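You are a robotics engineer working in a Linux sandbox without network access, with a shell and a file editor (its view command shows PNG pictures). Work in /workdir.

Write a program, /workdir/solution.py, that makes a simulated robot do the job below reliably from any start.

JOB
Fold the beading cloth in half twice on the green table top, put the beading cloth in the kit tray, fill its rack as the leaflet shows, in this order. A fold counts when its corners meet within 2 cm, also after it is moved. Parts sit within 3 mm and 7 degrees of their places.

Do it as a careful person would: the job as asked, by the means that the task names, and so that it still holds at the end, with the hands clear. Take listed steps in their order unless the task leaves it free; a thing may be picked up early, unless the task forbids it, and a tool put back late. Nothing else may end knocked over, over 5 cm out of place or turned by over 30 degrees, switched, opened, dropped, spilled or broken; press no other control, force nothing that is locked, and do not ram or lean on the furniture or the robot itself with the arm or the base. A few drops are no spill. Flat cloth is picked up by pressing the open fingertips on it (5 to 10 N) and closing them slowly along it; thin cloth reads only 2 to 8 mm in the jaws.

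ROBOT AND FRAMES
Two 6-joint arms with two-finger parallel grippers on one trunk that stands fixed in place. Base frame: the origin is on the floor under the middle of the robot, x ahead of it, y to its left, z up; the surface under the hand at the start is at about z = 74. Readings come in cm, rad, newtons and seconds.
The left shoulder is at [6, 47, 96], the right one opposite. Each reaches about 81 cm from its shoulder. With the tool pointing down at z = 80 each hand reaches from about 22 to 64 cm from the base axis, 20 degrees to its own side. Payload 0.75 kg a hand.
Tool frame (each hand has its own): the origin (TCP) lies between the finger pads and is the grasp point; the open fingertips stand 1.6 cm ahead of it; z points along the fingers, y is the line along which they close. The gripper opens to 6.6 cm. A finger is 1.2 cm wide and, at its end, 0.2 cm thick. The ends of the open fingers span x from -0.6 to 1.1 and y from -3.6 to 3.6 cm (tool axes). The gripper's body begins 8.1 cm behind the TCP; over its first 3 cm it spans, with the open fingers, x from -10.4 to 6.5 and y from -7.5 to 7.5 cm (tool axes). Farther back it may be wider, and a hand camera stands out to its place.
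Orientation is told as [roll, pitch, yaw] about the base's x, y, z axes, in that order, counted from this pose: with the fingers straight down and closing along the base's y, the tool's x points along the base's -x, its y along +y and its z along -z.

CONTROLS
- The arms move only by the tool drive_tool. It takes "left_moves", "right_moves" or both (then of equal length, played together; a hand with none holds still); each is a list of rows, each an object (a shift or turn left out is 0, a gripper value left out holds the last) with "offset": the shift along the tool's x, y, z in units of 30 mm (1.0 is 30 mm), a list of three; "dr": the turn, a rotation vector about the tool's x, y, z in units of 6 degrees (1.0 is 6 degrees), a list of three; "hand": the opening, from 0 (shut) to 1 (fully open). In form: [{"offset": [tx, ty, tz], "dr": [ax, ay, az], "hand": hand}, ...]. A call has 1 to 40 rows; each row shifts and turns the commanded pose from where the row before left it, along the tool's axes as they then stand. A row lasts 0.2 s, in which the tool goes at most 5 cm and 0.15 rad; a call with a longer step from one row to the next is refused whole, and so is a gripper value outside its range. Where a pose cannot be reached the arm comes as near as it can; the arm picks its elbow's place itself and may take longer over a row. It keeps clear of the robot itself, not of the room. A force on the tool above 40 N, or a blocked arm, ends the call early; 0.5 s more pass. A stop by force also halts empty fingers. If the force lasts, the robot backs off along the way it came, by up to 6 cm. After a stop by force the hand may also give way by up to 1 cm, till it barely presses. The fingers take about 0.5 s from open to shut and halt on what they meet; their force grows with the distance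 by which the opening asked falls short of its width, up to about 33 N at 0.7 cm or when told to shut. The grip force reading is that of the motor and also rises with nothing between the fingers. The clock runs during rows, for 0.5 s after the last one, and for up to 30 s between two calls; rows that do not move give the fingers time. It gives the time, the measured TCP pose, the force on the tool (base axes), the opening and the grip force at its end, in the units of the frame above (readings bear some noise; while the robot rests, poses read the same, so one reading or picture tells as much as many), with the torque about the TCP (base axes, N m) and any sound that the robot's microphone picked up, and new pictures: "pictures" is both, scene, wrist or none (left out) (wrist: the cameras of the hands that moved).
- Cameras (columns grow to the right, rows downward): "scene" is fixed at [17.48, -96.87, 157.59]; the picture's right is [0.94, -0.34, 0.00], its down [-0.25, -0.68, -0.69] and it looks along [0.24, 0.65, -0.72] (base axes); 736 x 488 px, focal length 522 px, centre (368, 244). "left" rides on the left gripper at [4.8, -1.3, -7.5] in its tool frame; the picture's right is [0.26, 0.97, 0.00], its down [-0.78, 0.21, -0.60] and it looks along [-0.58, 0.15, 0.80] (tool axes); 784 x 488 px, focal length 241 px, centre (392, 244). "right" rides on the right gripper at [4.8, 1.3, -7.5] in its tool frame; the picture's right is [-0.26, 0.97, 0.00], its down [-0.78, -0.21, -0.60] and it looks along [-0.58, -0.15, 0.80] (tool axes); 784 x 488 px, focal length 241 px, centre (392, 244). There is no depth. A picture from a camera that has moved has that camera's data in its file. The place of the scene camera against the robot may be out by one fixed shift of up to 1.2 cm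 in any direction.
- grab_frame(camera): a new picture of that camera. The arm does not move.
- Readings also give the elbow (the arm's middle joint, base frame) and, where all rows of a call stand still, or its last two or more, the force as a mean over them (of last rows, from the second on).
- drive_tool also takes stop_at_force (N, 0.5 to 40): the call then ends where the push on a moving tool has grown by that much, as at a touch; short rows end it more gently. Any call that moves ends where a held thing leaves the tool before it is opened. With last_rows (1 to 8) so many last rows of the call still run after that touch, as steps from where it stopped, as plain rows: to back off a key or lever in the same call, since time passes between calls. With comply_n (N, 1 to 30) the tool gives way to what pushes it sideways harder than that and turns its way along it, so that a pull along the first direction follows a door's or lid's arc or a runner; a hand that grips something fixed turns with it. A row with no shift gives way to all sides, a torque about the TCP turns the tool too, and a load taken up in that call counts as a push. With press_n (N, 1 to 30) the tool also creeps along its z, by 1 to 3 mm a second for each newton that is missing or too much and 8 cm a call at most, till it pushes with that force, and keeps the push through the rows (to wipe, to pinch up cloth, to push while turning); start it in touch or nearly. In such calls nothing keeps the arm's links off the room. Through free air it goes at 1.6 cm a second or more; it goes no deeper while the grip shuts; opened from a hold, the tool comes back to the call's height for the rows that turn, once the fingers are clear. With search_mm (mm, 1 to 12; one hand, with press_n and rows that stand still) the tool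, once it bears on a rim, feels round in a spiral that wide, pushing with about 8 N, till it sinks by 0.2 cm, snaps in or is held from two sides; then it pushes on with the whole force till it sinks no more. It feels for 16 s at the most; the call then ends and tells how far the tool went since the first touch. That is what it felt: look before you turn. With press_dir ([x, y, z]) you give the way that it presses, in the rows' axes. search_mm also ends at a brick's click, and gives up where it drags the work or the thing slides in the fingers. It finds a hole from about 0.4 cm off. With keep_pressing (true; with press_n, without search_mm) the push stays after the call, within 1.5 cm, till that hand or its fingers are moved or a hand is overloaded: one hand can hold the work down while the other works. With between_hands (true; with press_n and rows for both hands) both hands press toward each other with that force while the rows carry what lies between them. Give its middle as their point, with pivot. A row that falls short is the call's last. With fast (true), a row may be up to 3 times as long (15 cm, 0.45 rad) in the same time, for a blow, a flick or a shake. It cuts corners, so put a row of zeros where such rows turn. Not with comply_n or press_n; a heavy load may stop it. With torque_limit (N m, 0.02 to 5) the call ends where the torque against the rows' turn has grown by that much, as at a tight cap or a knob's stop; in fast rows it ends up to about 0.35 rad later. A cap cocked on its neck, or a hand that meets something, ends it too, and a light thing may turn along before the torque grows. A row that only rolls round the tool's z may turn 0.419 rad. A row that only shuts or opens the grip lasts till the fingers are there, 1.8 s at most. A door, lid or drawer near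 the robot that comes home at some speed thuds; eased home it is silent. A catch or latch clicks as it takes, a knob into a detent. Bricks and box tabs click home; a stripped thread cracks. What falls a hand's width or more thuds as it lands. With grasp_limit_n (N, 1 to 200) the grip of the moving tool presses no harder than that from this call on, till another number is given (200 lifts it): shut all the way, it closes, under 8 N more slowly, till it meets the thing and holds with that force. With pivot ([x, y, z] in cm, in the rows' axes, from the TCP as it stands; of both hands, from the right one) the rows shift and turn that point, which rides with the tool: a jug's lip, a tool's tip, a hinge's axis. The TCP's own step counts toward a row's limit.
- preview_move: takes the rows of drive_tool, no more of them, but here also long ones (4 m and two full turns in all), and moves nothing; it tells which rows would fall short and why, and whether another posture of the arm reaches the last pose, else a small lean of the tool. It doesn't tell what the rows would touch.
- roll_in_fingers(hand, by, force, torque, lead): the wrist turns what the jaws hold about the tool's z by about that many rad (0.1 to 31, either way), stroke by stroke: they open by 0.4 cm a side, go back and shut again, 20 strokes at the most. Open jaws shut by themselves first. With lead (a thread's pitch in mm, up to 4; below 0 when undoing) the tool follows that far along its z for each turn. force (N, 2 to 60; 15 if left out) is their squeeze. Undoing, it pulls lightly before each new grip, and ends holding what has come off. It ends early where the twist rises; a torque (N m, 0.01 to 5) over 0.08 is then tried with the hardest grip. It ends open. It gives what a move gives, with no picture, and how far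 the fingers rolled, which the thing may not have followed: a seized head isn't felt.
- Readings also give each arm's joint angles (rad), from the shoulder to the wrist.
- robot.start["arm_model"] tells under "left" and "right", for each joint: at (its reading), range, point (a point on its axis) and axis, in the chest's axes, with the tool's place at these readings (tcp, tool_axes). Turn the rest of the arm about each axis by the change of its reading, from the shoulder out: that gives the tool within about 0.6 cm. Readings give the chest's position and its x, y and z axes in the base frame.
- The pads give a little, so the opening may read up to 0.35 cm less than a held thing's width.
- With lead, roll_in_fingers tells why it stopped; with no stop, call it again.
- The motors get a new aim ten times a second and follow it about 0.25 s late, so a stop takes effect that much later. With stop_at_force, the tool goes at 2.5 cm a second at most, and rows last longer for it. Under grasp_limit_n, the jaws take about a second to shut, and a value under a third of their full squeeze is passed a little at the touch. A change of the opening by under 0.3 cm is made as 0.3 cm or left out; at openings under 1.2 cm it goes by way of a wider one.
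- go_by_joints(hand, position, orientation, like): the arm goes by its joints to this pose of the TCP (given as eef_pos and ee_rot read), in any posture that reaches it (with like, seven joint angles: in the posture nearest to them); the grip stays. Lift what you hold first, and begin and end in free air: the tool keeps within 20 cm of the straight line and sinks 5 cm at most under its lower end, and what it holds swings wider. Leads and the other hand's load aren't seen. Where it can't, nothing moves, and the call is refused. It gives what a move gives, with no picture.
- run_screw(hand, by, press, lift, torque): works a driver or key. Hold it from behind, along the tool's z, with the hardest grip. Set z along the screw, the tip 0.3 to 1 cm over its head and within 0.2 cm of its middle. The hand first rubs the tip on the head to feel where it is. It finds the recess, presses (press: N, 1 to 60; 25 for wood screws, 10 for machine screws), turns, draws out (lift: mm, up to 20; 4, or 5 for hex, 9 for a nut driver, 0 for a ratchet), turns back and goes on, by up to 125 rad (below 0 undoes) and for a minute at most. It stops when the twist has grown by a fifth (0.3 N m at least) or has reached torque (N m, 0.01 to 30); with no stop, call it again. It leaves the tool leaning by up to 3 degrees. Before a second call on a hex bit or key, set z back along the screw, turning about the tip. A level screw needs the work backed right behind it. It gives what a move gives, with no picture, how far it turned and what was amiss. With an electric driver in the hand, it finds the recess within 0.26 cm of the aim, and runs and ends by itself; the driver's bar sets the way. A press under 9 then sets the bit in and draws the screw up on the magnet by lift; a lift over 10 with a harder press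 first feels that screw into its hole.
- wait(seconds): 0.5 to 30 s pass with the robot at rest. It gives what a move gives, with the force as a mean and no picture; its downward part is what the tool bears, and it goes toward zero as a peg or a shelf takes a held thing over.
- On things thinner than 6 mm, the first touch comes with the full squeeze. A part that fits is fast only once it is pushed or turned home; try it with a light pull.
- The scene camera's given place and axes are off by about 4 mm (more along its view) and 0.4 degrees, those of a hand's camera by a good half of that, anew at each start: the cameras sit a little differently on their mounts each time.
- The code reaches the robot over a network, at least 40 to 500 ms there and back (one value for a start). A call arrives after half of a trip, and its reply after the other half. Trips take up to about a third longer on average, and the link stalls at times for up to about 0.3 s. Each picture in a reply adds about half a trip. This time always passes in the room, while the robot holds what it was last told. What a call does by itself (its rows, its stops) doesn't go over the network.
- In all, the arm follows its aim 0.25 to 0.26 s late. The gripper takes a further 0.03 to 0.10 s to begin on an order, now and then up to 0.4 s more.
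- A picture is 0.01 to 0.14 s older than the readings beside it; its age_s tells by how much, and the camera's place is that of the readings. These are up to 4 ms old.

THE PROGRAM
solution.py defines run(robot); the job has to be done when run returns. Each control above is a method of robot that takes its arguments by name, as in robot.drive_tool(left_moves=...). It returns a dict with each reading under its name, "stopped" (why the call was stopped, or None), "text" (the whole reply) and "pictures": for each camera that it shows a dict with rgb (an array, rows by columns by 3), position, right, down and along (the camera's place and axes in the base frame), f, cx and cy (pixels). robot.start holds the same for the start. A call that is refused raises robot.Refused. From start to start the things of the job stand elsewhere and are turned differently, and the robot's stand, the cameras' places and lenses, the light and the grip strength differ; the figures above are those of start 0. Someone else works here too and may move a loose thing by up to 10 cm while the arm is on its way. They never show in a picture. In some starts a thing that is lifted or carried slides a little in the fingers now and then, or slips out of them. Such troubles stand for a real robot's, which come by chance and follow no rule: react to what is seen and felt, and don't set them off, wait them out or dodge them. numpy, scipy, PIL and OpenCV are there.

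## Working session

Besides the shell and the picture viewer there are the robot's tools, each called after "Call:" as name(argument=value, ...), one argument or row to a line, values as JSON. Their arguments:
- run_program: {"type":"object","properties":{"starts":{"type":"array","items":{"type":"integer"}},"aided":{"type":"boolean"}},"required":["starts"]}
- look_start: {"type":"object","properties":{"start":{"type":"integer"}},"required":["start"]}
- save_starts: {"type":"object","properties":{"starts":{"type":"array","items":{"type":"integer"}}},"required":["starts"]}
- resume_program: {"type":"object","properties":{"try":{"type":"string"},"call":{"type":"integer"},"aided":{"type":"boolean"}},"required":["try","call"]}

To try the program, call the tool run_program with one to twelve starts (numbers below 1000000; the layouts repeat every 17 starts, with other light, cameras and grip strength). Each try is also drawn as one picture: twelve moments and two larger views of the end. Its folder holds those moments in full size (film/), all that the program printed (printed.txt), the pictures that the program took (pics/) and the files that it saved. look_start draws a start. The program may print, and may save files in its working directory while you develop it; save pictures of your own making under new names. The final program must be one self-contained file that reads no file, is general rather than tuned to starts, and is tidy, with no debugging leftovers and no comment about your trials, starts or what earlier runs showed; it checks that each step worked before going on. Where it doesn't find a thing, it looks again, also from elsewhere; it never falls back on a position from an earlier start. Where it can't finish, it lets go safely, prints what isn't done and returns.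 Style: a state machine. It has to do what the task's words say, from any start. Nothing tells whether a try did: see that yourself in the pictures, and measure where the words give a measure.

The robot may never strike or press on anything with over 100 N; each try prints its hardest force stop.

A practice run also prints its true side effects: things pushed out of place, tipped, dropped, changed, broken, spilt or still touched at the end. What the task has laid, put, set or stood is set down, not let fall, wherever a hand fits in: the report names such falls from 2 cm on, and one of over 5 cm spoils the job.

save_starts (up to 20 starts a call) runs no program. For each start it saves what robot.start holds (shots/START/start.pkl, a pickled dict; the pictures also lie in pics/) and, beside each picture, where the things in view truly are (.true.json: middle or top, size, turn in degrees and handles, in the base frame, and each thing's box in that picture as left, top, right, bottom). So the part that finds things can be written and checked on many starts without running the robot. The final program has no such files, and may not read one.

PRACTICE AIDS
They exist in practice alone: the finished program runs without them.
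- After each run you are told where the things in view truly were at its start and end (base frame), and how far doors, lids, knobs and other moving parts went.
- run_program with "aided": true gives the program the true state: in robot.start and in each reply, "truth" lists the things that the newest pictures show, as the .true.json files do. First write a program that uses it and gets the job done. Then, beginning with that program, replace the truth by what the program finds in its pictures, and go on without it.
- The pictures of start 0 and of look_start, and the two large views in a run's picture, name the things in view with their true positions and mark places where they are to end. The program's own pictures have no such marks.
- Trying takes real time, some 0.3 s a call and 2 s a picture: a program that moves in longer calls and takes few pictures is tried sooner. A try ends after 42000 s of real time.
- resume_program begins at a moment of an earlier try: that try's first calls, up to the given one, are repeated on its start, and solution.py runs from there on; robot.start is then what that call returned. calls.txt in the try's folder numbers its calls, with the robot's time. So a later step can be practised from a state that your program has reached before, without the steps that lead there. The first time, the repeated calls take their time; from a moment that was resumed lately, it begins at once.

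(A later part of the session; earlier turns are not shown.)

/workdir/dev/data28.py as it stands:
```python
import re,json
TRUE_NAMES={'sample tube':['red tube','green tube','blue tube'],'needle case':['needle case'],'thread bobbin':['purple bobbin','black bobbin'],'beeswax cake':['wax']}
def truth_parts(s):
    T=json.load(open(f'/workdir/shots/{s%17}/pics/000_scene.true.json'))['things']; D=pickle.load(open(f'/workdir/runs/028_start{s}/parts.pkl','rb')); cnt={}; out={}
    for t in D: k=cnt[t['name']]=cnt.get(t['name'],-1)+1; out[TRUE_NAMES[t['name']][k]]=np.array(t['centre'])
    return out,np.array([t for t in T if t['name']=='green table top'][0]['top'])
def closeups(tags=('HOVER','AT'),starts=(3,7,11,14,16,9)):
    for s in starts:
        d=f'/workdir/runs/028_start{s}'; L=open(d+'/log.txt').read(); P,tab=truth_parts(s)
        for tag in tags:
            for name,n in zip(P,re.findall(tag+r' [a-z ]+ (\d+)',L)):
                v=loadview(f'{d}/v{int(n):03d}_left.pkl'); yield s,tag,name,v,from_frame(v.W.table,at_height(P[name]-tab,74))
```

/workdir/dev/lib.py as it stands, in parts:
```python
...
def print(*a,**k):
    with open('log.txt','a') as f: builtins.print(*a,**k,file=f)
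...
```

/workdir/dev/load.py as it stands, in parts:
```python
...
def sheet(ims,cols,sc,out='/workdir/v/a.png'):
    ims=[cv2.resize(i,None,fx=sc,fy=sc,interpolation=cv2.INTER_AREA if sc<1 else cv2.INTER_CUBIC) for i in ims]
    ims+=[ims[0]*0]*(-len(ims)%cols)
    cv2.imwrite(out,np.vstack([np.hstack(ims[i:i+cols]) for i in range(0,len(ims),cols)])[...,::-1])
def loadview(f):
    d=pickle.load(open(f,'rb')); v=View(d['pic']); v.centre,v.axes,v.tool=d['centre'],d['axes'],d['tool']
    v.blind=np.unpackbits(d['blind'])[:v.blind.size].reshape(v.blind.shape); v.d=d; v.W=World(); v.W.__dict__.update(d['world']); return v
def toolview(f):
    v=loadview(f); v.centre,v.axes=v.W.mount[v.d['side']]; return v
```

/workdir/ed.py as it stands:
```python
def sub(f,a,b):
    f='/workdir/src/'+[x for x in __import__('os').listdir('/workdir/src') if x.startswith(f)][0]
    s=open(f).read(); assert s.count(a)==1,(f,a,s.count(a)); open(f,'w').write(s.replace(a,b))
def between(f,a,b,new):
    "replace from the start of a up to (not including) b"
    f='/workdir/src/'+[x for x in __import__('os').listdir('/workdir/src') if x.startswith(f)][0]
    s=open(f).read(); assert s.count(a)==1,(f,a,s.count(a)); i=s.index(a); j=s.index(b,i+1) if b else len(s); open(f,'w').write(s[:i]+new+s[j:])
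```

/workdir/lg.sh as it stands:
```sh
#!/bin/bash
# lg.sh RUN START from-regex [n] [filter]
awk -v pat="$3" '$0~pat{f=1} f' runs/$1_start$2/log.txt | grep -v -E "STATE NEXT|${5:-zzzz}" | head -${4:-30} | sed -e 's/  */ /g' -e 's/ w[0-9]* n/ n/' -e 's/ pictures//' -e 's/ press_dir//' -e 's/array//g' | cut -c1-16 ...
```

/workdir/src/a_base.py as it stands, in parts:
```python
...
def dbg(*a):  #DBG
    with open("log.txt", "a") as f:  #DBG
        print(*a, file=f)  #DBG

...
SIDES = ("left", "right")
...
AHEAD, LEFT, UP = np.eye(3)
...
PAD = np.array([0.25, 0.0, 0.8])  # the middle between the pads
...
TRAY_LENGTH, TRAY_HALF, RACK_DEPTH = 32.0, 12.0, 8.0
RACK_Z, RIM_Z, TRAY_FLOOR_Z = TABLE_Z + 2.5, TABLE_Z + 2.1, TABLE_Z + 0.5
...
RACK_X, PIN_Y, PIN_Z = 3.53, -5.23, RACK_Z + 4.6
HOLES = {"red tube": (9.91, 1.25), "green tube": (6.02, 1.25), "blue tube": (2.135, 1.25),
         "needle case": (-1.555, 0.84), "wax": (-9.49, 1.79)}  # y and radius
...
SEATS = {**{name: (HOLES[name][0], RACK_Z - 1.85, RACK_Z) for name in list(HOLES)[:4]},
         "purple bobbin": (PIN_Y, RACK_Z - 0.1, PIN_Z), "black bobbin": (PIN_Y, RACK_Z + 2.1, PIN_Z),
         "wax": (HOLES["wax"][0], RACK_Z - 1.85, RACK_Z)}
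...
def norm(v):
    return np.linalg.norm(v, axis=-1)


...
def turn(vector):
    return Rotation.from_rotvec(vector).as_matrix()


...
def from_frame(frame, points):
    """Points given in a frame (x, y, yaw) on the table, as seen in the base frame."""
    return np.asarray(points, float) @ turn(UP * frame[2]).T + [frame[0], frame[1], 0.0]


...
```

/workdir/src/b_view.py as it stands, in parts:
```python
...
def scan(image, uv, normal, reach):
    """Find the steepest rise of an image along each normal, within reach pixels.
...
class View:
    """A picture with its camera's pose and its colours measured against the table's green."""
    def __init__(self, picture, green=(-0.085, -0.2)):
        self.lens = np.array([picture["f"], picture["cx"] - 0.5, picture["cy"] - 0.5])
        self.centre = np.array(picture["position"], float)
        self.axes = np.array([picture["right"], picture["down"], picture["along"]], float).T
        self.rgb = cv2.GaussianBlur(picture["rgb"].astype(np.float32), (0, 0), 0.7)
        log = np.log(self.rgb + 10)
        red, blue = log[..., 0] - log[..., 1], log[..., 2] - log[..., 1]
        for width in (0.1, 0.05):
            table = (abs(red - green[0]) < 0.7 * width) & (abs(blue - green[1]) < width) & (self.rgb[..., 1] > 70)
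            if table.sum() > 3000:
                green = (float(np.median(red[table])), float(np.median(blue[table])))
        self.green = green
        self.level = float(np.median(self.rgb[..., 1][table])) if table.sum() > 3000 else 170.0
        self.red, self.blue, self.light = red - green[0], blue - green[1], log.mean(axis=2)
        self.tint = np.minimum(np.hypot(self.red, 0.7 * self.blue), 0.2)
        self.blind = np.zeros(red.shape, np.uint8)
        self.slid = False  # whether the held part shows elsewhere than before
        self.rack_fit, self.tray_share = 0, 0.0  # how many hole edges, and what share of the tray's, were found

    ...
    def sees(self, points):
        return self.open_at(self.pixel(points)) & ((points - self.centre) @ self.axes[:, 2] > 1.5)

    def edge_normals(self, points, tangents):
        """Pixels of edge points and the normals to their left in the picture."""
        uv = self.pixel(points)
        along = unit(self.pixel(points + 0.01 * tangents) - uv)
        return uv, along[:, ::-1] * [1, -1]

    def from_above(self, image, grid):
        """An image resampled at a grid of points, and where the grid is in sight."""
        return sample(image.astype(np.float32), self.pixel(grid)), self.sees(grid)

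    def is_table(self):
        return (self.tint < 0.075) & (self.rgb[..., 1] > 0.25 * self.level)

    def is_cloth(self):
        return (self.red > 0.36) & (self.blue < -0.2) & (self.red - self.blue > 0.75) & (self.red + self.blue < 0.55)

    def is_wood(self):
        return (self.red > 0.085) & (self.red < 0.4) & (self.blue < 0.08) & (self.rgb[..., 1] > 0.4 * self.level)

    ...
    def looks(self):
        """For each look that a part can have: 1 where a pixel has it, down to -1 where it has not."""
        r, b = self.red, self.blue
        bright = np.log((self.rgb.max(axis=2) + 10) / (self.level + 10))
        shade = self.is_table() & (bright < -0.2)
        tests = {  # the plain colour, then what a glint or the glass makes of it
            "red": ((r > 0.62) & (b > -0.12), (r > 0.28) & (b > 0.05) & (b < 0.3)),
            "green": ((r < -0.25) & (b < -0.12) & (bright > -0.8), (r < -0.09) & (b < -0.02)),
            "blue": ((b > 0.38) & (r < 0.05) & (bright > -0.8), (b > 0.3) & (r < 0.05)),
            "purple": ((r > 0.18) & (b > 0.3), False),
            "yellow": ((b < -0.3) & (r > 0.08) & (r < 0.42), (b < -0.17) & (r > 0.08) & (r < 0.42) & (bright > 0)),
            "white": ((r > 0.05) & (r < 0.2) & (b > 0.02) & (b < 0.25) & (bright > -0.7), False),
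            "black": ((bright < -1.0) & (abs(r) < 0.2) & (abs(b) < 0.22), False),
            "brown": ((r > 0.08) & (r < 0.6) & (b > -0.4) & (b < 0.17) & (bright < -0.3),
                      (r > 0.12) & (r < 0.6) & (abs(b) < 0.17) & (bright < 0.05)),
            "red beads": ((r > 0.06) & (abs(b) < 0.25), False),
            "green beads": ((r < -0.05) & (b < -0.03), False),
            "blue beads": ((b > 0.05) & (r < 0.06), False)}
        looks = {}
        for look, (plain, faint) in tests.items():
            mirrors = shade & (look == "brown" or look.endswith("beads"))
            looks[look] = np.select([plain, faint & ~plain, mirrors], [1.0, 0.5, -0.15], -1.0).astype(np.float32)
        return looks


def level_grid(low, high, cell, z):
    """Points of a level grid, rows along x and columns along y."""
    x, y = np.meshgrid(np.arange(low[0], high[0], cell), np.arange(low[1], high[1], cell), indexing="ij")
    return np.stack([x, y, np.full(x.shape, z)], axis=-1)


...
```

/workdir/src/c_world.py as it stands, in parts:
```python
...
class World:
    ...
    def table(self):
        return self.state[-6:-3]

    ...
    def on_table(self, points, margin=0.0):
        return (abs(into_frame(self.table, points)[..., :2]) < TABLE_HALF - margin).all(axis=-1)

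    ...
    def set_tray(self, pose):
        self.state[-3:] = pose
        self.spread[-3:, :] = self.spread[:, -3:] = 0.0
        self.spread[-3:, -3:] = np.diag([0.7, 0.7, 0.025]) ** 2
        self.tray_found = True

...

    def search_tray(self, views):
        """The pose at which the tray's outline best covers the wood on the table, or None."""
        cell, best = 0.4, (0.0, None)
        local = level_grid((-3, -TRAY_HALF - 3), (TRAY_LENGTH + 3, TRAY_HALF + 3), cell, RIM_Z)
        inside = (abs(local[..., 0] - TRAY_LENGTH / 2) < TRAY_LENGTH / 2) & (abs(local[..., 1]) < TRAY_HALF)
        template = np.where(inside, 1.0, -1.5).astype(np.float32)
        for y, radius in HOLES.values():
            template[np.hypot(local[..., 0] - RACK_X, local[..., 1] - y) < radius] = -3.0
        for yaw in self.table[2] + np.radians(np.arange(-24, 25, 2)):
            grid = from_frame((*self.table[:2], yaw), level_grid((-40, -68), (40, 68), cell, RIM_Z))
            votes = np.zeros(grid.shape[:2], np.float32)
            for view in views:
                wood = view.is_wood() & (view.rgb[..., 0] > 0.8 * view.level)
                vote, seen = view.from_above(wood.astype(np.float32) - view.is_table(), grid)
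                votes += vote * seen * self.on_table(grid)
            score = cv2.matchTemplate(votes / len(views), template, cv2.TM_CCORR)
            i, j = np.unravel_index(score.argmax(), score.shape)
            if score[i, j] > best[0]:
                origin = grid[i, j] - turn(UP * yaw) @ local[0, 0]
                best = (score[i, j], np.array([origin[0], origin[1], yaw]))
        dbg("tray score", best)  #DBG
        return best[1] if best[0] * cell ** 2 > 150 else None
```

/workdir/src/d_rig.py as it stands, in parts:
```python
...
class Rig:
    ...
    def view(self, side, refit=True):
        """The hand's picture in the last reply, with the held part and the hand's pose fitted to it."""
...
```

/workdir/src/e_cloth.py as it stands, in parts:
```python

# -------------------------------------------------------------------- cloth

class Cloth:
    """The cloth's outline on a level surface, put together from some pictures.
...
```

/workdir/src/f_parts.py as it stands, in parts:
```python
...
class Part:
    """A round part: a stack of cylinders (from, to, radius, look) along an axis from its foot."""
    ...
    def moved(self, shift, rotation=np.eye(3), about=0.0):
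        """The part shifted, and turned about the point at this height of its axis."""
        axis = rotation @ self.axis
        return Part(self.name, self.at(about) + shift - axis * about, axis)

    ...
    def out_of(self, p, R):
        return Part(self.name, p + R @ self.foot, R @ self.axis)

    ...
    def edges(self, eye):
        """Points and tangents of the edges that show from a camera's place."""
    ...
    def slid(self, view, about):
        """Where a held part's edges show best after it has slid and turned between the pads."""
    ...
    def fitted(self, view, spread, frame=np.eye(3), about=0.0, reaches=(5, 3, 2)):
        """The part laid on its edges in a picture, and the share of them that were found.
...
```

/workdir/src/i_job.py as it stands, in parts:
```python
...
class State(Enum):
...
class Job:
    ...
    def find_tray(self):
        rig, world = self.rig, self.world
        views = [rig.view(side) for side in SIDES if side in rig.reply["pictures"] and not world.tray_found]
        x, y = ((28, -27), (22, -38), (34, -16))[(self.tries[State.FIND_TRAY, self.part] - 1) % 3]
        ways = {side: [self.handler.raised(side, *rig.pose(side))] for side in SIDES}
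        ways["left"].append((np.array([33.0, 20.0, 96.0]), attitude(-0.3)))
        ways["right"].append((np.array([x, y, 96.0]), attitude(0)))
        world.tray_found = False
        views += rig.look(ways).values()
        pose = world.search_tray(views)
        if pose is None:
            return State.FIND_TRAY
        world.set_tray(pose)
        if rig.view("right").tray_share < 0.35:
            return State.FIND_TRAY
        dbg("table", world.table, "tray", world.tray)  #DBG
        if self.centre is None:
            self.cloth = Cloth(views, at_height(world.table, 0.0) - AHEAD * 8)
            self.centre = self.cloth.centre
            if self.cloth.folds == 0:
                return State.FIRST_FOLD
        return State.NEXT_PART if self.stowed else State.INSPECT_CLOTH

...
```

View /workdir/v/a.png

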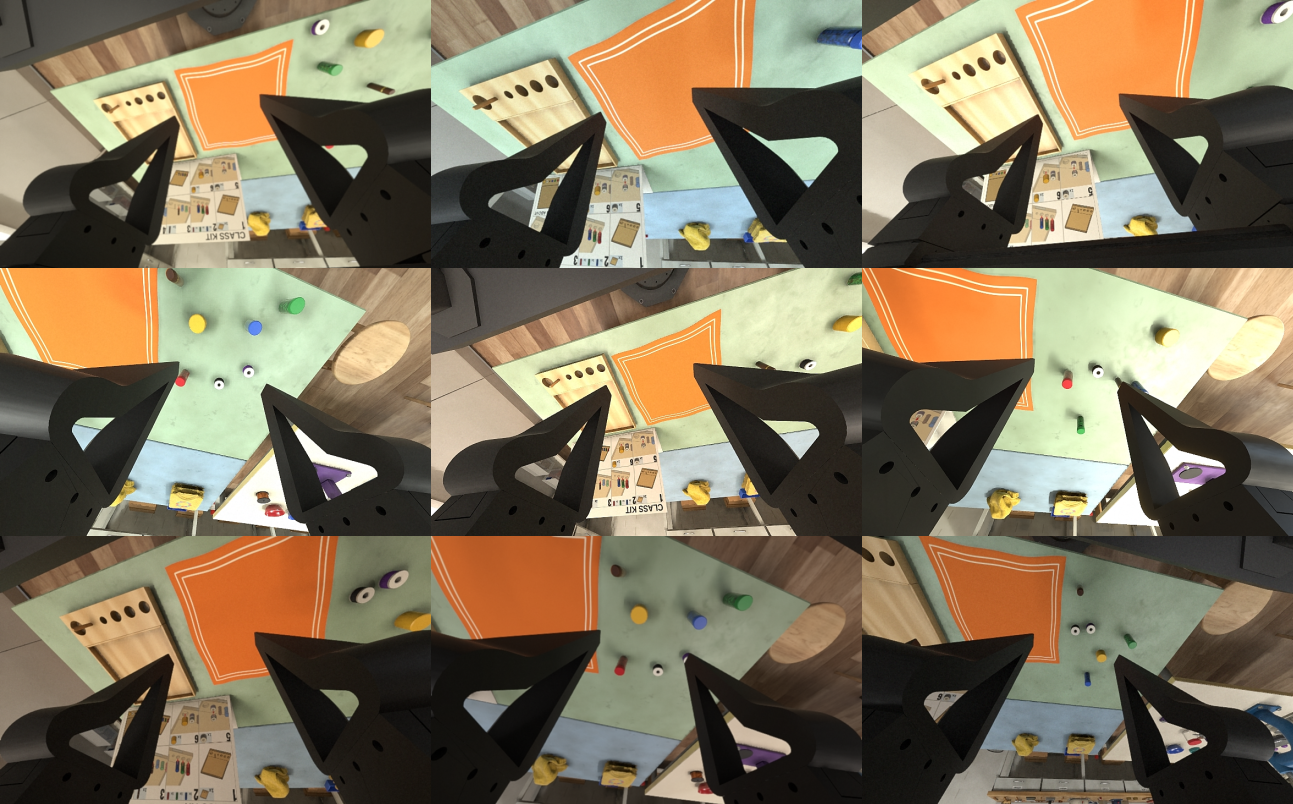

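```bash
cd /workdir && cat ed.py && python3 - <<'E'
from ed import *
sub('b','''        return (self.red > 0.36) & (self.blue < -0.2) & (self.red - self.blue > 0.75) & (self.red + self.blue < 0.55)
''','''        r, b = self.red, self.blue
        glare = np.clip((self.rgb[..., 0] - 225) / 22, 0, 1)  # bright light washes the orange out
        return (r > 0.36 - 0.13 * glare) & (b < -0.2 + 0.11 * glare) & (r - b > 0.75 - 0.37 * glare) & (r + b < 0.55) & (r + b > -0.2)
''')
E
cat > t34.py <<'E'
exec(open('dev/load.py').read())
ims=[]
def masks(v):
    im=(v.rgb*0.5).astype(np.uint8); im[v.is_table()]=(0,160,0); im[v.is_wood()]=(150,110,200); im[v.is_cloth()]=(255,255,255); return im
for s,k in [(2021,'right'),(2032,'left'),(14,'left'),(2014,'right')]:
    v=View(pickle.load(open(f'shots/{s}/start.pkl','rb'))['pictures'][k]); ims.append(masks(v))
for k in SIDES: ims.append(masks(loadview(f'runs/031_start103/v003_{k}.pkl')))
sheet(ims,3,0.55)
E
OMP_NUM_THREADS=1 python3 t34.py
```

```text
def sub(f,a,b):
    f='/workdir/src/'+[x for x in __import__('os').listdir('/workdir/src') if x.startswith(f)][0]
    s=open(f).read(); assert s.count(a)==1,(f,a,s.count(a)); open(f,'w').write(s.replace(a,b))
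def between(f,a,b,new):
    "replace from the start of a up to (not including) b"
    f='/workdir/src/'+[x for x in __import__('os').listdir('/workdir/src') if x.startswith(f)][0]
    s=open(f).read(); assert s.count(a)==1,(f,a,s.count(a)); i=s.index(a); j=s.index(b,i+1) if b else len(s); open(f,'w').write(s[:i]+new+s[j:])
```

View /workdir/v/a.png

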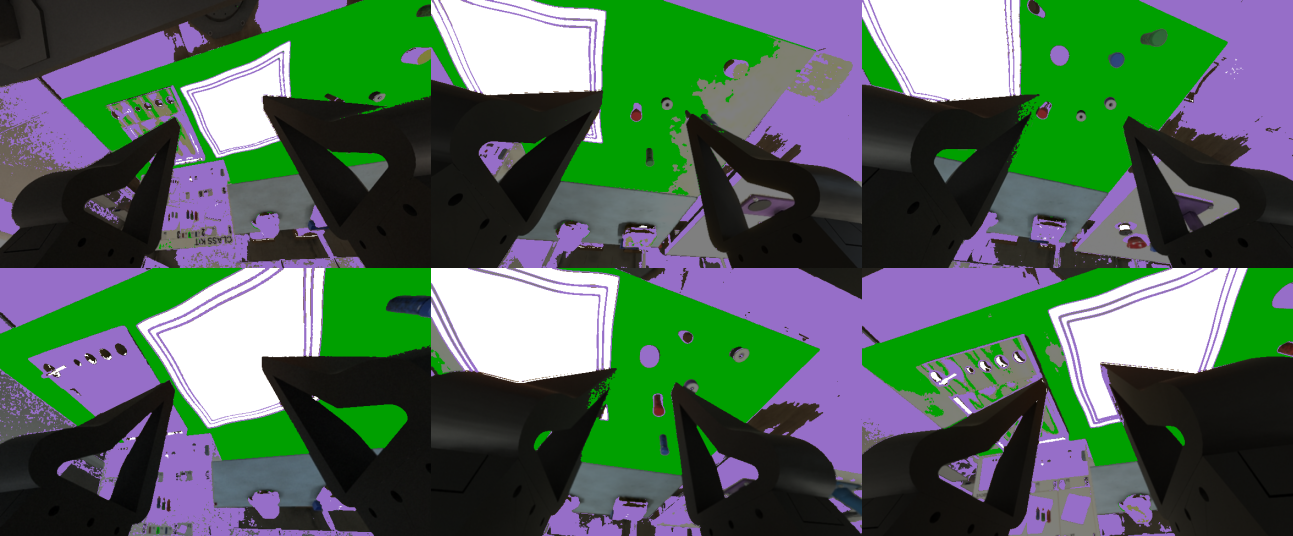

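```bash
cd /workdir && python3 - <<'E'
from ed import *
sub('b','''        self.red, self.blue, self.light = red - green[0], blue - green[1], log.mean(axis=2)
''','''        self.glare = np.clip((self.rgb[..., 0] - 236) / 14, 0, 1)  # where the red is clipped, it is truly stronger
        self.red, self.blue, self.light = red - green[0] + 0.12 * self.glare, blue - green[1], log.mean(axis=2)
''')
between('b','''        r, b = self.red, self.blue
        glare =''','''    def is_wood''','''        r, b = self.red, self.blue
        return (r > 0.36) & (b < -0.2 + 0.11 * self.glare) & (r - b > 0.75 - 0.25 * self.glare) & (r + b < 0.55) & (r + b > -0.2)

''')
sub('b','''(self.blue < 0.08) & (self.rgb''','''(self.blue < 0.08 + 0.08 * self.glare) & (self.rgb''')
sub('b','''(bright > -0.7), False),
            "black"''','''(bright > -0.7) | (self.rgb.min(axis=2) > 235), False),
            "black"''')
E
OMP_NUM_THREADS=1 python3 t34.py; cat t22.py | head -30; cat e22.py | head -30; ls t2*.py
```

```text
exec(open('dev/load.py').read()); exec(open('dev/data28.py').read())
ims=[]; data={}
for s,tag,name,v,p in closeups():
    q,sh=Part(name,p).fitted(v,[.5,.5,.02,.002,.002,.002],reaches=(10,7,5,3,2)); data.setdefault(name.split()[-1],[]).append((v,q,sh,tag))
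    if s in(9,3) and tag=='AT' or s==7:
        im=cv2.resize(v.rgb.astype(np.uint8),None,fx=2,fy=2,interpolation=cv2.INTER_CUBIC); c=(2*v.pixel(q.middle)).astype(int)
        for u in v.pixel(q.edges(v.centre)[0]): cv2.circle(im,tuple(np.round(2*u+.5).astype(int).tolist()),1,(255,0,255),-1)
        ims.append(cv2.getRectSubPix(im,(220,260),tuple(c.astype(float)+[0,10])))
for k,L in data.items(): print(k,np.round([a[2] for a in L],2).mean())
sheet(ims,7,1)
def run(robot):
    rig=Rig(robot); rng=np.random.default_rng(1); old=Rig.backed_off
    rig.move({'left':[PARKED['left']]})
    for spot in ((33.5,-30,88),(34,0,86)):
        R=attitude(np.pi/2); P=np.array(spot,float)
        rig.move({'right':[(P+UP*5,R),(P,R)]}); rig.catch_up('right')
        for k in (1,1.7,2.5):
            def bo(side,p,R,rise):
                q,Q=old(side,p,R,rise); return p+(q-p)*k, turn(turn_between(R,Q)*k)@R
            rig.backed_off=bo; E=[]
            for i in range(9):
                p=P+rng.normal(0,0.12,3); Q=turn(rng.normal(0,0.004,3))@R
                rig.settle({'right':(p,Q)},tries=1); a,B=rig.pose('right')
                E.append(np.r_[(a+B[:,2]*5.5)-(p+Q[:,2]*5.5),np.degrees(turn_between(Q,B))])
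            dbg('RMS',spot,k,np.sqrt((np.array(E[1:])**2).mean(0)))
t2.py
t20.py
t21.py
t22.py
t23.py
t24.py
t25.py
t26.py
t27.py
t28.py
t29.py
```

View /workdir/v/a.png

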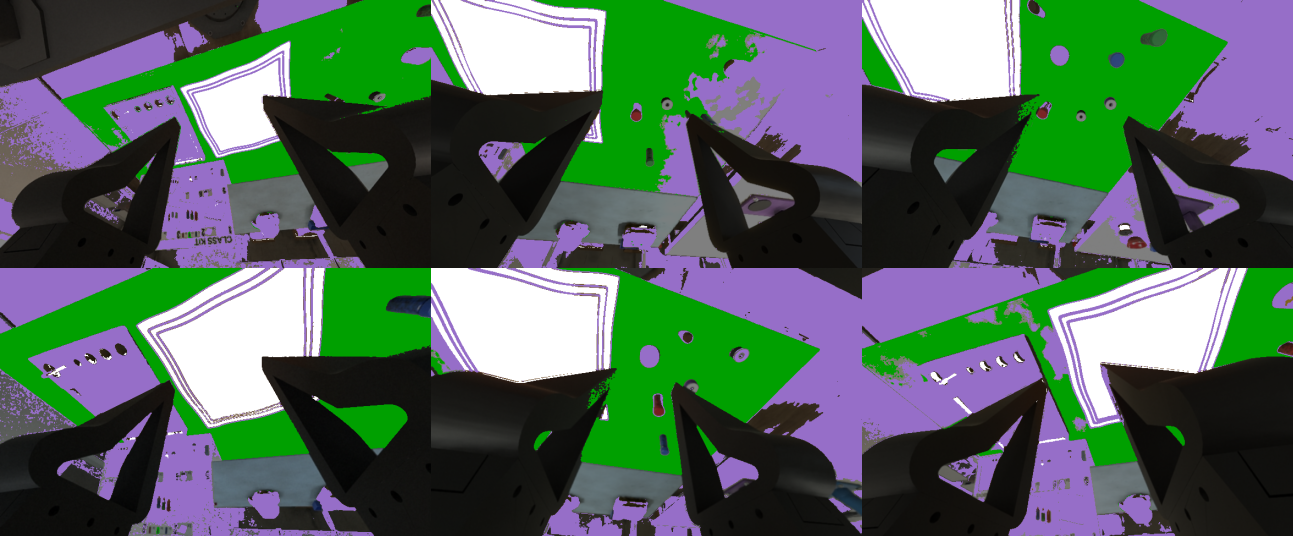

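```bash
cd /workdir && python3 - <<'E'
from ed import *
sub('b','''np.clip((self.rgb[..., 0] - 236) / 14, 0, 1)''','''np.clip((self.rgb[..., 0] - 244) / 9, 0, 1)''')
between('c','''    def search_tray''','''

# -------------------------------------------------------------------- cloth''','''    def search_tray(self, views):
        """The poses at which the tray's outline best covers the wood on the table, the likeliest first."""
        cell, peaks, poses = 0.4, [], []
        local = level_grid((-3, -TRAY_HALF - 3), (TRAY_LENGTH + 3, TRAY_HALF + 3), cell, RIM_Z)
        inside = (abs(local[..., 0] - TRAY_LENGTH / 2) < TRAY_LENGTH / 2) & (abs(local[..., 1]) < TRAY_HALF)
        template = np.where(inside, 1.0, -1.5).astype(np.float32)
        for y, radius in HOLES.values():
            template[np.hypot(local[..., 0] - RACK_X, local[..., 1] - y) < radius] = -3.0
        wood = [(view.is_wood() & (view.rgb[..., 0] > 0.8 * view.level)) * 1.0 - view.is_table() for view in views]
        for yaw in self.table[2] + np.radians(np.arange(-24, 25, 2)):
            grid = from_frame((*self.table[:2], yaw), level_grid((-40, -68), (40, 68), cell, RIM_Z))
            votes = np.mean([np.multiply(*view.from_above(image, grid)) for view, image in zip(views, wood)], axis=0)
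            score = cv2.matchTemplate(votes * self.on_table(grid), template, cv2.TM_CCORR) * cell ** 2
            for i, j in np.argwhere((score == cv2.dilate(score, np.ones((41, 41), np.uint8))) & (score > 60)):
                peaks.append((score[i, j], np.r_[(grid[i, j] - turn(UP * yaw) @ local[0, 0])[:2], yaw]))
        for score, pose in sorted(peaks, key=lambda peak: -peak[0]):
            if all(norm((pose - other)[:2]) > 10 for other in poses):
                poses.append(pose)
                dbg("tray score", round(score), pose)  #DBG
        return poses[:4]
''')
between('i','''        pose = world.search_tray(views)''','''        dbg("table"''','''        before = world.state.copy(), world.spread.copy(), dict(world.rest)
        for pose in world.search_tray(views):
            world.set_tray(pose)
            if rig.view("right").tray_share > 0.35:
                break
            world.state, world.spread, world.rest = (item.copy() for item in before)
            world.tray_found = False
        else:
            return State.FIND_TRAY
''')
E
./lg.sh 031 102 'STATE SEAT' 40 'settle|view' | cut -c1-150; cat t28.py t29.py t30.py
```

```text
STATE SEAT red tube
 [64] t167.9 n15 r [ 35.38 -25.15 88.48] -0.22 F2.3 T-0.06 o2.23 g29.0 
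 held? 0.11 of 0.00
 held [ 0.22 -0.05 5.45] [0.46 0.44] 0.61 0.54
 [65] t170.4 n6 r [ 33.31 -25.36 82.82] 0.64 F2.2 T-0.04 o2.23 g28.6 
 held? 0.35 of 0.61
STATE SEAT red tube
 [66] t172.9 n7 r [ 35.54 -25.44 88.24] 0.23 F3.0 T-0.10 o2.23 g28.7 
 held? 0.63 of 0.61
 [67] t175.3 n6 r [ 33.19 -25.3 82.73] 0.37 F3.1 T-0.02 o2.23 g28.8 
 held? 0.40 of 0.61
OVER [-0.05 0.1 2.62] [0.07 0.12]
 [68] t177.4 n5 r [ 33.26 -25.43 82.75] 0.65 F2.4 T-0.09 o2.23 g28.9 
 held? 0.40 of 0.61
OVER [-0.03 -0.04 2.66] [0.29 0.07]
 [69] t181.7 n16 r [ 33.39 -25.49 80.26] 0.60 F7.5 T-0.12 o2.23 g29.0 press_n 
 [70] t183.5 n5 r [ 33.39 -25.49 80.25] 0.60 F7.1 T-0.10 o2.23 g28.7 press_n 
PRESSED red tube [ 0.1 -0.1 0.15]
 [71] t185.0 n2 r [ 33.37 -25.51 80.19] 0.48 F2.7 T-0.08 o4.62 g0.0 
 [72] t186.8 n5 r [ 32.67 -26.04 85.03] 1.89 F-6.5 T0.05 o4.62 g0.0 
SITS red tube [0.03 0.11 0.05] [-0.02 -1.64] 0.75 8.1/9.8
STATE PICK green tube
 [73] t191.6 n17 l [60.31 28.39 83.63] -0.47 F2.4 T-0.02 o4.61 g0.1 r [ 30.47 -29.21 95.11] -1.04 F-3.8 T-0.05 o4.62 g0.1 
 found wax [55.62 21.88] 1.7; green tube [60.04 28.78] 1.4;
 [74] t194.1 n5 l [60.34 29.36 83.25] -0.20 F0.2 T0.05 o4.61 g0.0 
 [75] t196.1 n6 l [60.32 28.64 84.08] 0.01 F1.3 T0.05 o4.61 g0.0 
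 [76] t197.9 n4 l [60.47 28.57 80.35] 0.05 F2.8 T0.08 o4.61 g0.0 
AT green tube left [0.23 0.11 0.81] 0.52
 [77] t199.4 n2 l [60.09 28.63 79.08] -0.02 F1.7 T-0.02 o4.61 g0.0 
 [78] t200.9 n2 l [60.14 28.61 79.08] 0.09 F0.6 T0.02 o2.18 g29.1 
STATE STAND green tube
 [79] t205.8 n20 l [34.06 -0.14 82.3 ] 0.75 F2.5 T-0.02 o2.18 g29.5 
 held? 0.52 of 0.00
 held [-0.01 -0. 5.14] [ 0.21 -0.12] 0.46 0.56
 [80] t207.7 n3 l [33.93 0.03 79.78] -0.10 F2.3 T0.03 o2.18 g29.2 
 [81] t209.7 n6 l [34.04 -0.06 79.13] -0.10 F8.6 T0.12 o2.17 g28.8 press_n 
STOOD green tube [34.03 -0.06 73.99] [-0.05 0.04]
 [82] t211.2 n2 l [34. 0.06 78.63] 0.05 F2.5 T0.02 o4.68 g0.0 
 [83] t213.0 n5 l [33.67 0.65 84.15] -0.05 F-4.8 T-0.01 o4.68 g0.0 
 found green tube [34.15 -0.1 ] 0.9;
exec(open('dev/load.py').read())
for f in sorted(glob.glob(f'runs/{sys.argv[1]}/v*_*.pkl')):
    d=pickle.load(open(f,'rb'))
    if not d.get('held'): continue
    h=Part(d['held']['name'],d['held']['foot'],d['held']['axis']); w=h.out_of(*d['tool'])
    t=min(d['truth'],key=lambda t:norm(np.array(t.get('centre',[0,0,0]))-w.middle))
    print(f[-14:-4],h.name[:6],h.foot,np.degrees(h.axis[:2]),'own tilt %.1f'%np.degrees(np.arccos(w.axis[2])),'true',t.get('tilt'),np.array(t['centre'])-w.middle,d['opening'])
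exec(open('dev/load.py').read())
ims=[]
for f in sys.argv[2:]:
    v=loadview(f'runs/{sys.argv[1]}/{f}.pkl'); d=v.d; h=Part(d['held']['name'],d['held']['foot'],d['held']['axis'])
    K=4; c=v.pixel(h.out_of(*v.tool).middle); l,t=int(c[0]-62),int(c[1]-72)
    im=cv2.resize(d['pic']['rgb'][t:t+135,l:l+125],None,fx=K,fy=K,interpolation=cv2.INTER_CUBIC)
    P=lambda u: tuple(np.round((u-[l,t]+.5)*K-.5).astype(int).tolist())
    for u in v.pixel(h.out_of(*v.tool).edges(v.centre)[0]): cv2.circle(im,P(u),1,(0,255,255),-1)
    y=SEATS[h.name][0]
    if h.name in HOLES:
        for u in v.pixel(circle(from_frame(v.W.tray,[RACK_X,y,RACK_Z]),HOLES[h.name][1],count=40)[0]): cv2.circle(im,P(u),1,(255,0,255),-1)
    ims.append(im)
sheet(ims,3,1)
exec(open('dev/load.py').read())
ref=None
for f in sorted(glob.glob("runs/029_start0/v*_*.pkl")):
    v=toolview(f); d=v.d
    if not d.get('held'): continue
    if ref is None or ref.name!=d["held"]["name"] or side!=d["side"]:
        side=d["side"]
        ref=in_the_jaws(Part(d['held']['name'],d['held']['foot'],d['held']['axis']),v)
    S=lambda p: p.fitted(v,[1e-4]*6,reaches=(3,))[1]/ref.score
    pads=float((PAD-ref.foot)@ref.axis); out=[]
    for sh,a in(((.15,0,0),0),((0,0,.3),0),((0,0,0),.04),((0,0,1.),0),((.3,0,.5),.15),((0,0,.5),-.25)):
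        m=ref.moved(np.array(sh),turn(LEFT*a),pads); m.score=ref.score; g=in_the_jaws(m,v); out.append('%.2f>%.2f'%(S(m),norm((g.foot-ref.foot)[:2])))
    ref.cover(v,0.08); W=v.W; W.rest={s:np.zeros(6) for s in SIDES}; v.centre,v.axes=d['centre'],d['axes']
    for p in W.on_rack(): p.cover(v,.25)
    W.locate(side,v,*d['reading'])
    v=toolview(f) if 0 else v; rf=v.rack_fit; dd=v.tool[0]-d['tool'][0]; v=toolview(f)
    print(f[-14:-10],ref.name[:6],'%.2f %.2f'%(ref.score,S(ref)),*out,rf,dd)Traceback (most recent call last):
  File "<stdin>", line 3, in <module>
  File "/workdir/ed.py", line 7, in between
    s=open(f).read(); assert s.count(a)==1,(f,a,s.count(a)); i=s.index(a); j=s.index(b,i+1) if b else len(s); open(f,'w').write(s[:i]+new+s[j:])
                                                                             ~~~~~~~^^^^^^^
ValueError: substring not found
```

```bash
cd /workdir && python3 - <<'E'
from ed import *
between('c','''    def search_tray''','','''    def search_tray(self, views):
        """The poses at which the tray's outline best covers the wood on the table, the likeliest first."""
        cell, peaks, poses = 0.4, [], []
        local = level_grid((-3, -TRAY_HALF - 3), (TRAY_LENGTH + 3, TRAY_HALF + 3), cell, RIM_Z)
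        inside = (abs(local[..., 0] - TRAY_LENGTH / 2) < TRAY_LENGTH / 2) & (abs(local[..., 1]) < TRAY_HALF)
        template = np.where(inside, 1.0, -1.5).astype(np.float32)
        for y, radius in HOLES.values():
            template[np.hypot(local[..., 0] - RACK_X, local[..., 1] - y) < radius] = -3.0
        wood = [(view.is_wood() & (view.rgb[..., 0] > 0.8 * view.level)) * 1.0 - view.is_table() for view in views]
        for yaw in self.table[2] + np.radians(np.arange(-24, 25, 2)):
            grid = from_frame((*self.table[:2], yaw), level_grid((-40, -68), (40, 68), cell, RIM_Z))
            votes = np.mean([np.multiply(*view.from_above(image, grid)) for view, image in zip(views, wood)], axis=0)
            score = cv2.matchTemplate(votes * self.on_table(grid), template, cv2.TM_CCORR) * cell ** 2
            for i, j in np.argwhere((score == cv2.dilate(score, np.ones((41, 41), np.uint8))) & (score > 60)):
                peaks.append((score[i, j], np.r_[(grid[i, j] - turn(UP * yaw) @ local[0, 0])[:2], yaw]))
        for score, pose in sorted(peaks, key=lambda peak: -peak[0]):
            if all(norm((pose - other)[:2]) > 10 for other in poses):
                poses.append(pose)
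                dbg("tray score", round(score), pose)  #DBG
        return poses[:4]
''')
between('i','''        pose = world.search_tray(views)''','''        dbg("table"''','''        before = world.state, world.spread, world.rest
        for pose in world.search_tray(views):
            world.state, world.spread, world.rest = (item.copy() for item in before)
            world.set_tray(pose)
            if rig.view("right").tray_share > 0.35:
                break
        else:
            world.state, world.spread, world.rest = before
            world.tray_found = False
            return State.FIND_TRAY
''')
E
for s in 102 104 105 106 107 108 109 113 114; do echo == $s; OMP_NUM_THREADS=1 python3 t28.py 031_start$s | grep right | awk '{k=$2$3; if(k!=p) print; p=k}' | cut -c1-120 | head -8; done
```

```text
== 102
v064_right red tu [ 0.22 -0.05  5.45] [0.46 0.44] own tilt 1.3 true 1 [ 0.15  0.1  -0.14] 2.23
v090_right green  [0.12 0.01 5.1 ] [ 0.79 -0.08] own tilt 1.4 true 1 [ 0.23  0.07 -0.12] 2.2
v103_right green  [0.11 0.02 5.14] [ 0.46 -0.23] own tilt 1.0 true 1 [ 0.17  0.23 -0.09] 2.2
== 104
v064_right red tu [ 0.09 -0.    5.25] [0.55 0.13] own tilt 0.9 true 1 [ 0.02  0.19 -0.09] 2.18
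v086_right green  [0.4  0.04 5.49] [ 0.2  -0.12] own tilt 1.0 true 0 [ 0.05  0.16 -0.1 ] 2.18
v106_right blue t [0.43 0.05 5.71] [-0.41 -0.3 ] own tilt 0.8 true 1 [-0.07  0.11 -0.08] 2.27
v129_right needle [ 0.48 -0.04  5.71] [-0.97  0.27] own tilt 0.7 true 2 [-0.03  0.22  0.02] 1.47
v155_right purple [ 0.46 -0.    2.11] [-0.48  0.16] own tilt 0.4 true 1 [ 0.04  0.18 -0.09] 2.58
v179_right black  [ 0.38 -0.    1.83] [ 0.05 -0.  ] own tilt 1.2 true 1 [ 0.1   0.14 -0.09] 2.56
v206_right wax [0.44 0.01 3.16] [-1.19 -0.06] own tilt 0.2 true 1 [ 0.05  0.11 -0.13] 3.21
== 105
v066_right red tu [ 0.09 -0.04  5.04] [1.02 0.28] own tilt 1.4 true 1 [ 0.6   0.02 -0.07] 2.16
v088_right green  [-0.01 -0.    4.97] [ 1.03 -0.12] own tilt 1.0 true 1 [ 0.66 -0.09 -0.12] 2.16
v114_right blue t [0.14 0.01 5.04] [0.87 0.04] own tilt 0.6 true 0 [ 0.69 -0.15 -0.09] 2.18
v140_right needle [0.45 0.03 5.68] [-1.27 -0.47] own tilt 0.7 true 1 [ 0.86 -0.16  0.16] 1.45
v163_right purple [ 0.55 -0.    2.2 ] [-0.55  0.28] own tilt 0.5 true 1 [ 0.88 -0.18 -0.02] 2.54
v186_right black  [0.23 0.   1.67] [0.87 0.14] own tilt 1.0 true 1 [ 0.97 -0.25 -0.01] 2.52
v214_right wax [0.48 0.02 3.47] [-0.49 -0.03] own tilt 0.3 true 0 [ 1.03 -0.26 -0.05] 3.3
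== 106
v063_right red tu [ 0.21 -0.04  5.19] [-0.08  0.34] own tilt 0.6 true 0 [-0.17 -0.13 -0.08] 2.22
== 107
v064_right red tu [0.38 0.01 5.32] [-1.34 -0.04] own tilt 1.0 true 0 [ 0.2   0.23 -0.09] 2.2
v084_right green  [-0.06  0.    5.05] [ 1.16 -0.08] own tilt 1.2 true 1 [ 0.1   0.09 -0.15] 2.17
== 108
v064_right red tu [ 0.28 -0.01  5.34] [-0.13  0.11] own tilt 0.3 true 0 [ 0.22 -0.09 -0.05] 2.26
v096_right green  [0.15 0.04 5.19] [ 0.92 -0.32] own tilt 1.5 true 1 [ 0.21 -0.05 -0.15] 2.18
v102_right green  [0.14 0.06 5.18] [ 1.14 -0.46] own tilt 0.4 true 1 [ 0.16 -0.02 -0.23] 2.18
v133_right blue t [-0.21 -0.02  4.96] [0.53 0.15] own tilt 0.8 true 1 [ 0.12 -0.18 -0.08] 2.26
v155_right needle [0.65 0.05 5.63] [-0.58 -0.47] own tilt 0.7 true 1 [ 0.15 -0.25 -0.01] 1.48
v178_right purple [0.33 0.   1.81] [0.07 0.05] own tilt 0.6 true 1 [ 0.12 -0.29 -0.1 ] 2.57
v204_right black  [ 0.58 -0.    1.98] [-0.38  0.08] own tilt 0.4 true 0 [ 0.11 -0.21  0.  ] 2.54
v228_right wax [0.52 0.02 3.18] [-0.22 -0.08] own tilt 0.6 true 1 [ 0.14 -0.31 -0.12] 3.24
== 109
v063_right red tu [-0.02 -0.05  5.13] [0.98 0.59] own tilt 1.4 true 1 [-0.15  0.03  0.03] 2.2
v095_right green  [0.12 0.03 5.1 ] [ 1.25 -0.19] own tilt 1.7 true 1 [-0.06  0.02 -0.11] 2.24
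v118_right blue t [ 0.38 -0.    5.65] [0.32 0.25] own tilt 1.1 true 1 [-0.07 -0.05 -0.09] 2.24
v143_right needle [ 0.17 -0.04  5.77] [-2.39  0.09] own tilt 1.5 true 2 [-0.08 -0.15  0.32] 1.45
v165_right purple [0.02 0.01 2.29] [0.26 0.13] own tilt 0.8 true 1 [-0.04  0.04 -0.08] 2.53
v189_right black  [-0.02  0.01  1.88] [ 0.52 -0.13] own tilt 1.4 true 1 [-0.09  0.08 -0.03] 2.53
v214_right wax [0.41 0.01 3.37] [-0.03  0.17] own tilt 0.9 true 1 [-0.03  0.1  -0.13] 3.32
== 113
v060_right red tu [-0.08 -0.01  4.92] [0.89 0.01] own tilt 1.2 true 1 [-0.04  0.23 -0.01] 2.24
v088_right green  [ 0.34 -0.02  5.31] [0.46 0.42] own tilt 1.0 true 0 [-0.08  0.28 -0.21] 2.18
v109_right blue t [ 0.07 -0.01  5.14] [0.72 0.16] own tilt 1.1 true 1 [-0.07  0.16 -0.06] 2.25
v140_right needle [-0.04 -0.05  5.82] [-2.79 -0.01] own tilt 2.4 true 1 [ 0.   -0.15  0.6 ] 1.46
v162_right purple [0.48 0.   2.26] [-0.41  0.19] own tilt 0.6 true 1 [0.18 0.06 0.03] 2.55
v192_right black  [ 0.15 -0.    1.61] [0.92 0.12] own tilt 1.0 true 1 [0.09 0.2  0.03] 2.57
v225_right wax [ 0.06 -0.01  3.09] [ 0.02 -0.08] own tilt 0.3 true 1 [0.12 0.19 0.07] 3.33
== 114
v055_right red tu [ 0.39 -0.06  5.34] [-1.5   0.56] own tilt 0.7 true 1 [ 0.42 -0.18 -0.05] 2.18
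v079_right green  [ 0.26 -0.02  5.14] [0.25 0.16] own tilt 1.2 true 1 [ 0.4  -0.3  -0.07] 2.23
v106_right blue t [-0.02 -0.01  5.09] [0.79 0.15] own tilt 1.6 true 1 [ 0.51 -0.32 -0.17] 2.19
v127_right needle [0.33 0.05 5.63] [-0.35 -0.58] own tilt 0.5 true 1 [ 0.48 -0.34  0.03] 1.45
v166_right purple [0.52 0.01 2.07] [-0.15 -0.08] own tilt 0.5 true 1 [ 0.53 -0.38 -0.11] 2.55
v191_right black  [0.54 0.   2.16] [-0.28  0.35] own tilt 1.1 true 1 [ 0.46 -0.29 -0.09] 2.55
v216_right wax [0.42 0.02 3.43] [-0.23 -0.04] own tilt 0.6 true 1 [ 0.52 -0.34 -0.09] 3.33
```

```bash
cd /workdir && cat > t35.py <<'E'
exec(open('dev/load.py').read())
import collections
R=collections.defaultdict(list); t0=time.time(); n=0
for run in sys.argv[1:]:
  last=None
  for f in sorted(glob.glob(f"runs/{run}/v*_right.pkl")):
    d=pickle.load(open(f,'rb'))
    if not d.get('held'): continue
    ref=Part(d['held']['name'],d['held']['foot'],d['held']['axis']); ref.score=d['held']['score']
    low=ref.out_of(*d['tool']).foot[2]<SEATS[ref.name][2]+1.25
    if not low or last==(ref.name,ref.score) and n%3: n+=1; continue
    n+=1; last=(ref.name,ref.score); v=toolview(f)
    pads=float((PAD-ref.foot)@ref.axis); row=[]
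    alt,sa=ref.slid(v,pads).fitted(v,(0.1, 0.03, 0.1, 0.006, 0.015, 0.006), about=pads, reaches=(3, 2))
    row=[ref.fitted(v,[1e-4]*6,reaches=(3,))[1]/ref.score, sa/ref.score, norm((alt.foot-ref.foot)[:2])]
    for sh,a in(((0,0,1.),0),((0,0,0),.06),((.3,0,.5),.15),((0,0,.5),-.25)):
        row.append(ref.moved(np.array(sh),turn(LEFT*a),pads).fitted(v,[1e-4]*6,reaches=(3,))[1]/ref.score)
    R[ref.name.split()[-1]].append(row)
for k,L in R.items():
    L=np.array(L); print(k,len(L)); print(np.percentile(L,[0,10,50,90,100],axis=0)); print(' gain',np.percentile(L[:,1]-L[:,0],[0,50,90,100]))
print(time.time()-t0)
E
OMP_NUM_THREADS=1 python3 t35.py 031_start{102,104,105,106,107,108,109,113,114}
```

```text
tube 51
[[0.49 0.77 0.02 0.09 0.42 0.   0.27]
 [0.54 0.82 0.2  0.15 0.51 0.13 0.31]
 [0.65 0.94 0.29 0.28 0.7  0.22 0.42]
 [1.03 1.15 0.44 0.55 0.97 0.36 0.58]
 [1.31 1.48 0.66 0.71 1.22 0.47 0.65]]
 gain [-0.41  0.28  0.4   0.75]
case 10
[[0.83 0.85 0.01 0.31 0.47 0.   0.  ]
 [0.9  0.87 0.02 0.32 0.48 0.04 0.  ]
 [1.02 0.98 0.04 0.45 0.56 0.08 0.29]
 [1.15 1.14 0.08 0.64 0.69 0.15 0.34]
 [1.19 1.19 0.09 0.64 0.74 0.19 0.35]]
 gain [-0.12 -0.05  0.04  0.08]
bobbin 18
[[0.88 0.91 0.   0.08 0.51 0.   0.25]
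 [0.92 0.91 0.   0.13 0.59 0.   0.28]
 [1.04 0.99 0.01 0.18 0.71 0.1  0.35]
 [1.15 1.07 0.03 0.25 0.8  0.18 0.4 ]
 [1.24 1.18 0.04 0.27 0.85 0.23 0.42]]
 gain [-0.15 -0.06  0.01  0.17]
wax 11
[[0.87 0.89 0.01 0.29 0.42 0.   0.  ]
 [0.87 0.91 0.01 0.43 0.45 0.13 0.  ]
 [1.   1.   0.01 0.51 0.57 0.22 0.  ]
 [1.16 1.09 0.03 0.73 0.68 0.27 0.  ]
 [1.16 1.16 0.04 0.81 0.72 0.29 0.08]]
 gain [-0.13 -0.06  0.13  0.19]
19.53688073158264
```

```bash
cd /workdir && cat > t36.py <<'E'
exec(open('dev/load.py').read())
import collections
R=collections.defaultdict(list)
def trace(p,v):
    pts,tg=p.edges(v.centre); top=((pts-p.foot)@p.axis>p.sections[-1][0]-0.01)&v.sees(pts)
    if top.sum()<3: return 0
    off,st=scan(v.rgb,*v.edge_normals(pts[top],tg[top]),3)
    return ((abs(off)<1.2)&(st>0.04*v.level)).mean()
for run in sys.argv[1:]:
  last=None
  for f in sorted(glob.glob(f"runs/{run}/v*_right.pkl")):
    d=pickle.load(open(f,'rb'))
    if not d.get('held'): continue
    ref=Part(d['held']['name'],d['held']['foot'],d['held']['axis']); ref.score=d['held']['score']; v=toolview(f)
    if last!=(ref.name,ref.score): last=(ref.name,ref.score); base=trace(ref,v); continue
    pads=float((PAD-ref.foot)@ref.axis)
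    row=[base,trace(ref,v)/base]
    for sh,a in(((0,0,.3),0),((0,0,1.),0),((0,0,0),.06),((.3,0,.5),.15),((0,0,.5),-.25)):
        row.append(trace(ref.moved(np.array(sh),turn(LEFT*a),pads),v)/base)
    R[ref.name.split()[-1]].append(row)
for k,L in R.items():
    L=np.array(L); print(k,len(L)); print(np.percentile(L,[0,10,50,90,100],axis=0))
E
OMP_NUM_THREADS=1 python3 t36.py 031_start{102,104,105,106,107,108,109,113,114}; ./lg.sh 031 104 'STATE SEAT wax' 22 'settle' | cut -c1-170
```

```text
tube 124
[[0.6  0.6  0.   0.   0.   0.   0.08]
 [0.68 0.81 0.04 0.05 0.35 0.06 0.17]
 [0.84 0.95 0.1  0.15 0.55 0.17 0.24]
 [0.92 1.19 0.22 0.28 0.86 0.3  0.34]
 [0.96 1.29 0.67 0.43 1.29 0.51 0.56]]
case 11
[[0.8  0.83 0.44 0.3  0.44 0.04 0.06]
 [0.8  0.9  0.48 0.31 0.45 0.05 0.14]
 [0.85 0.93 0.59 0.41 0.56 0.07 0.26]
 [0.88 1.03 0.69 0.59 0.66 0.13 0.29]
 [0.92 1.1  0.84 0.59 0.66 0.17 0.31]]
bobbin 27
[[0.85 0.88 0.   0.04 0.39 0.   0.08]
 [0.85 0.91 0.   0.06 0.54 0.   0.14]
 [0.89 1.   0.   0.08 0.62 0.04 0.23]
 [0.96 1.06 0.1  0.17 0.72 0.14 0.33]
 [1.   1.13 0.23 0.24 0.78 0.24 0.42]]
wax 20
[[0.68 0.86 0.39 0.19 0.4  0.05 0.03]
 [0.68 0.91 0.49 0.45 0.41 0.13 0.03]
 [0.82 1.01 0.53 0.54 0.57 0.19 0.07]
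 [0.9  1.12 0.64 0.78 0.68 0.26 0.09]
 [0.9  1.22 0.67 0.81 0.79 0.3  0.14]]
STATE SEAT wax
 [206] t498.0 n19 r [ 30.71 -39.63 86.3 ] -0.17 F2.0 T-0.14 o3.21 g27.5 
 held? 0.26 of 0.00
 held [0.44 0.01 3.16] [-1.19 -0.06] 0.71 0.82
 view right (85, 91, 145) 19 0.92 [-0.01 -0.03 0.1 ] [-0.1 0.05 0.06] [ 0.05 0.01 -0. ]
 [207] t500.1 n6 r [ 28.53 -39.56 80.52] -0.14 F3.4 T-0.10 o3.21 g27.3 
 held? 0.84 of 0.82
 view right (74, 77, 108) 8 0.75 [-0.03 -0. 0.05] [-0.08 0.15 0.08] [-0.02 0.01 0. ]
OVER [0.11 0.22 2.66] [0.03 0.11]
 [208] t501.9 n5 r [ 28.4 -39.79 80.5 ] -0.12 F3.1 T-0.10 o3.21 g28.3 
 held? 0.82 of 0.82
 view right (77, 77, 119) 6 0.77 [-0.02 0.02 0.03] [-0.12 0.1 0.02] [-0.01 -0. -0. ]
OVER [-0.02 0.01 2.67] [-0.09 -0.14]
 [209] t505.9 n16 r [ 28.37 -39.74 78.77] 0.00 F2.8 T-0.12 o3.21 g27.8 press_n 
 [210] t507.9 n7 r [ 28.38 -39.75 78.14] 0.01 F5.2 T-0.17 o3.21 g28.5 press_n 
 [211] t509.6 n5 r [ 28.39 -39.74 78.11] -0.10 F7.5 T-0.05 o3.21 g28.3 press_n 
PRESSED wax [-0.03 0.04 0.29]
 [212] t511.3 n2 r [ 28.46 -39.7 78.13] -0.21 F0.6 T0.05 o5.63 g0.1 
 [213] t513.2 n6 r [ 27.78 -39.97 85.37] 1.24 F-4.2 T0.10 o5.63 g0.1 
 view right (114, 120, 206) 0 0.26 [-0.11 0.03 0.09] [-0.06 -0.27 0.03] [ 0.02 -0.03 -0. ]
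SITS wax [0. 0. 0.] [0. 0.] 0.00 3.4/13.5
STATE SEARCH wax
```

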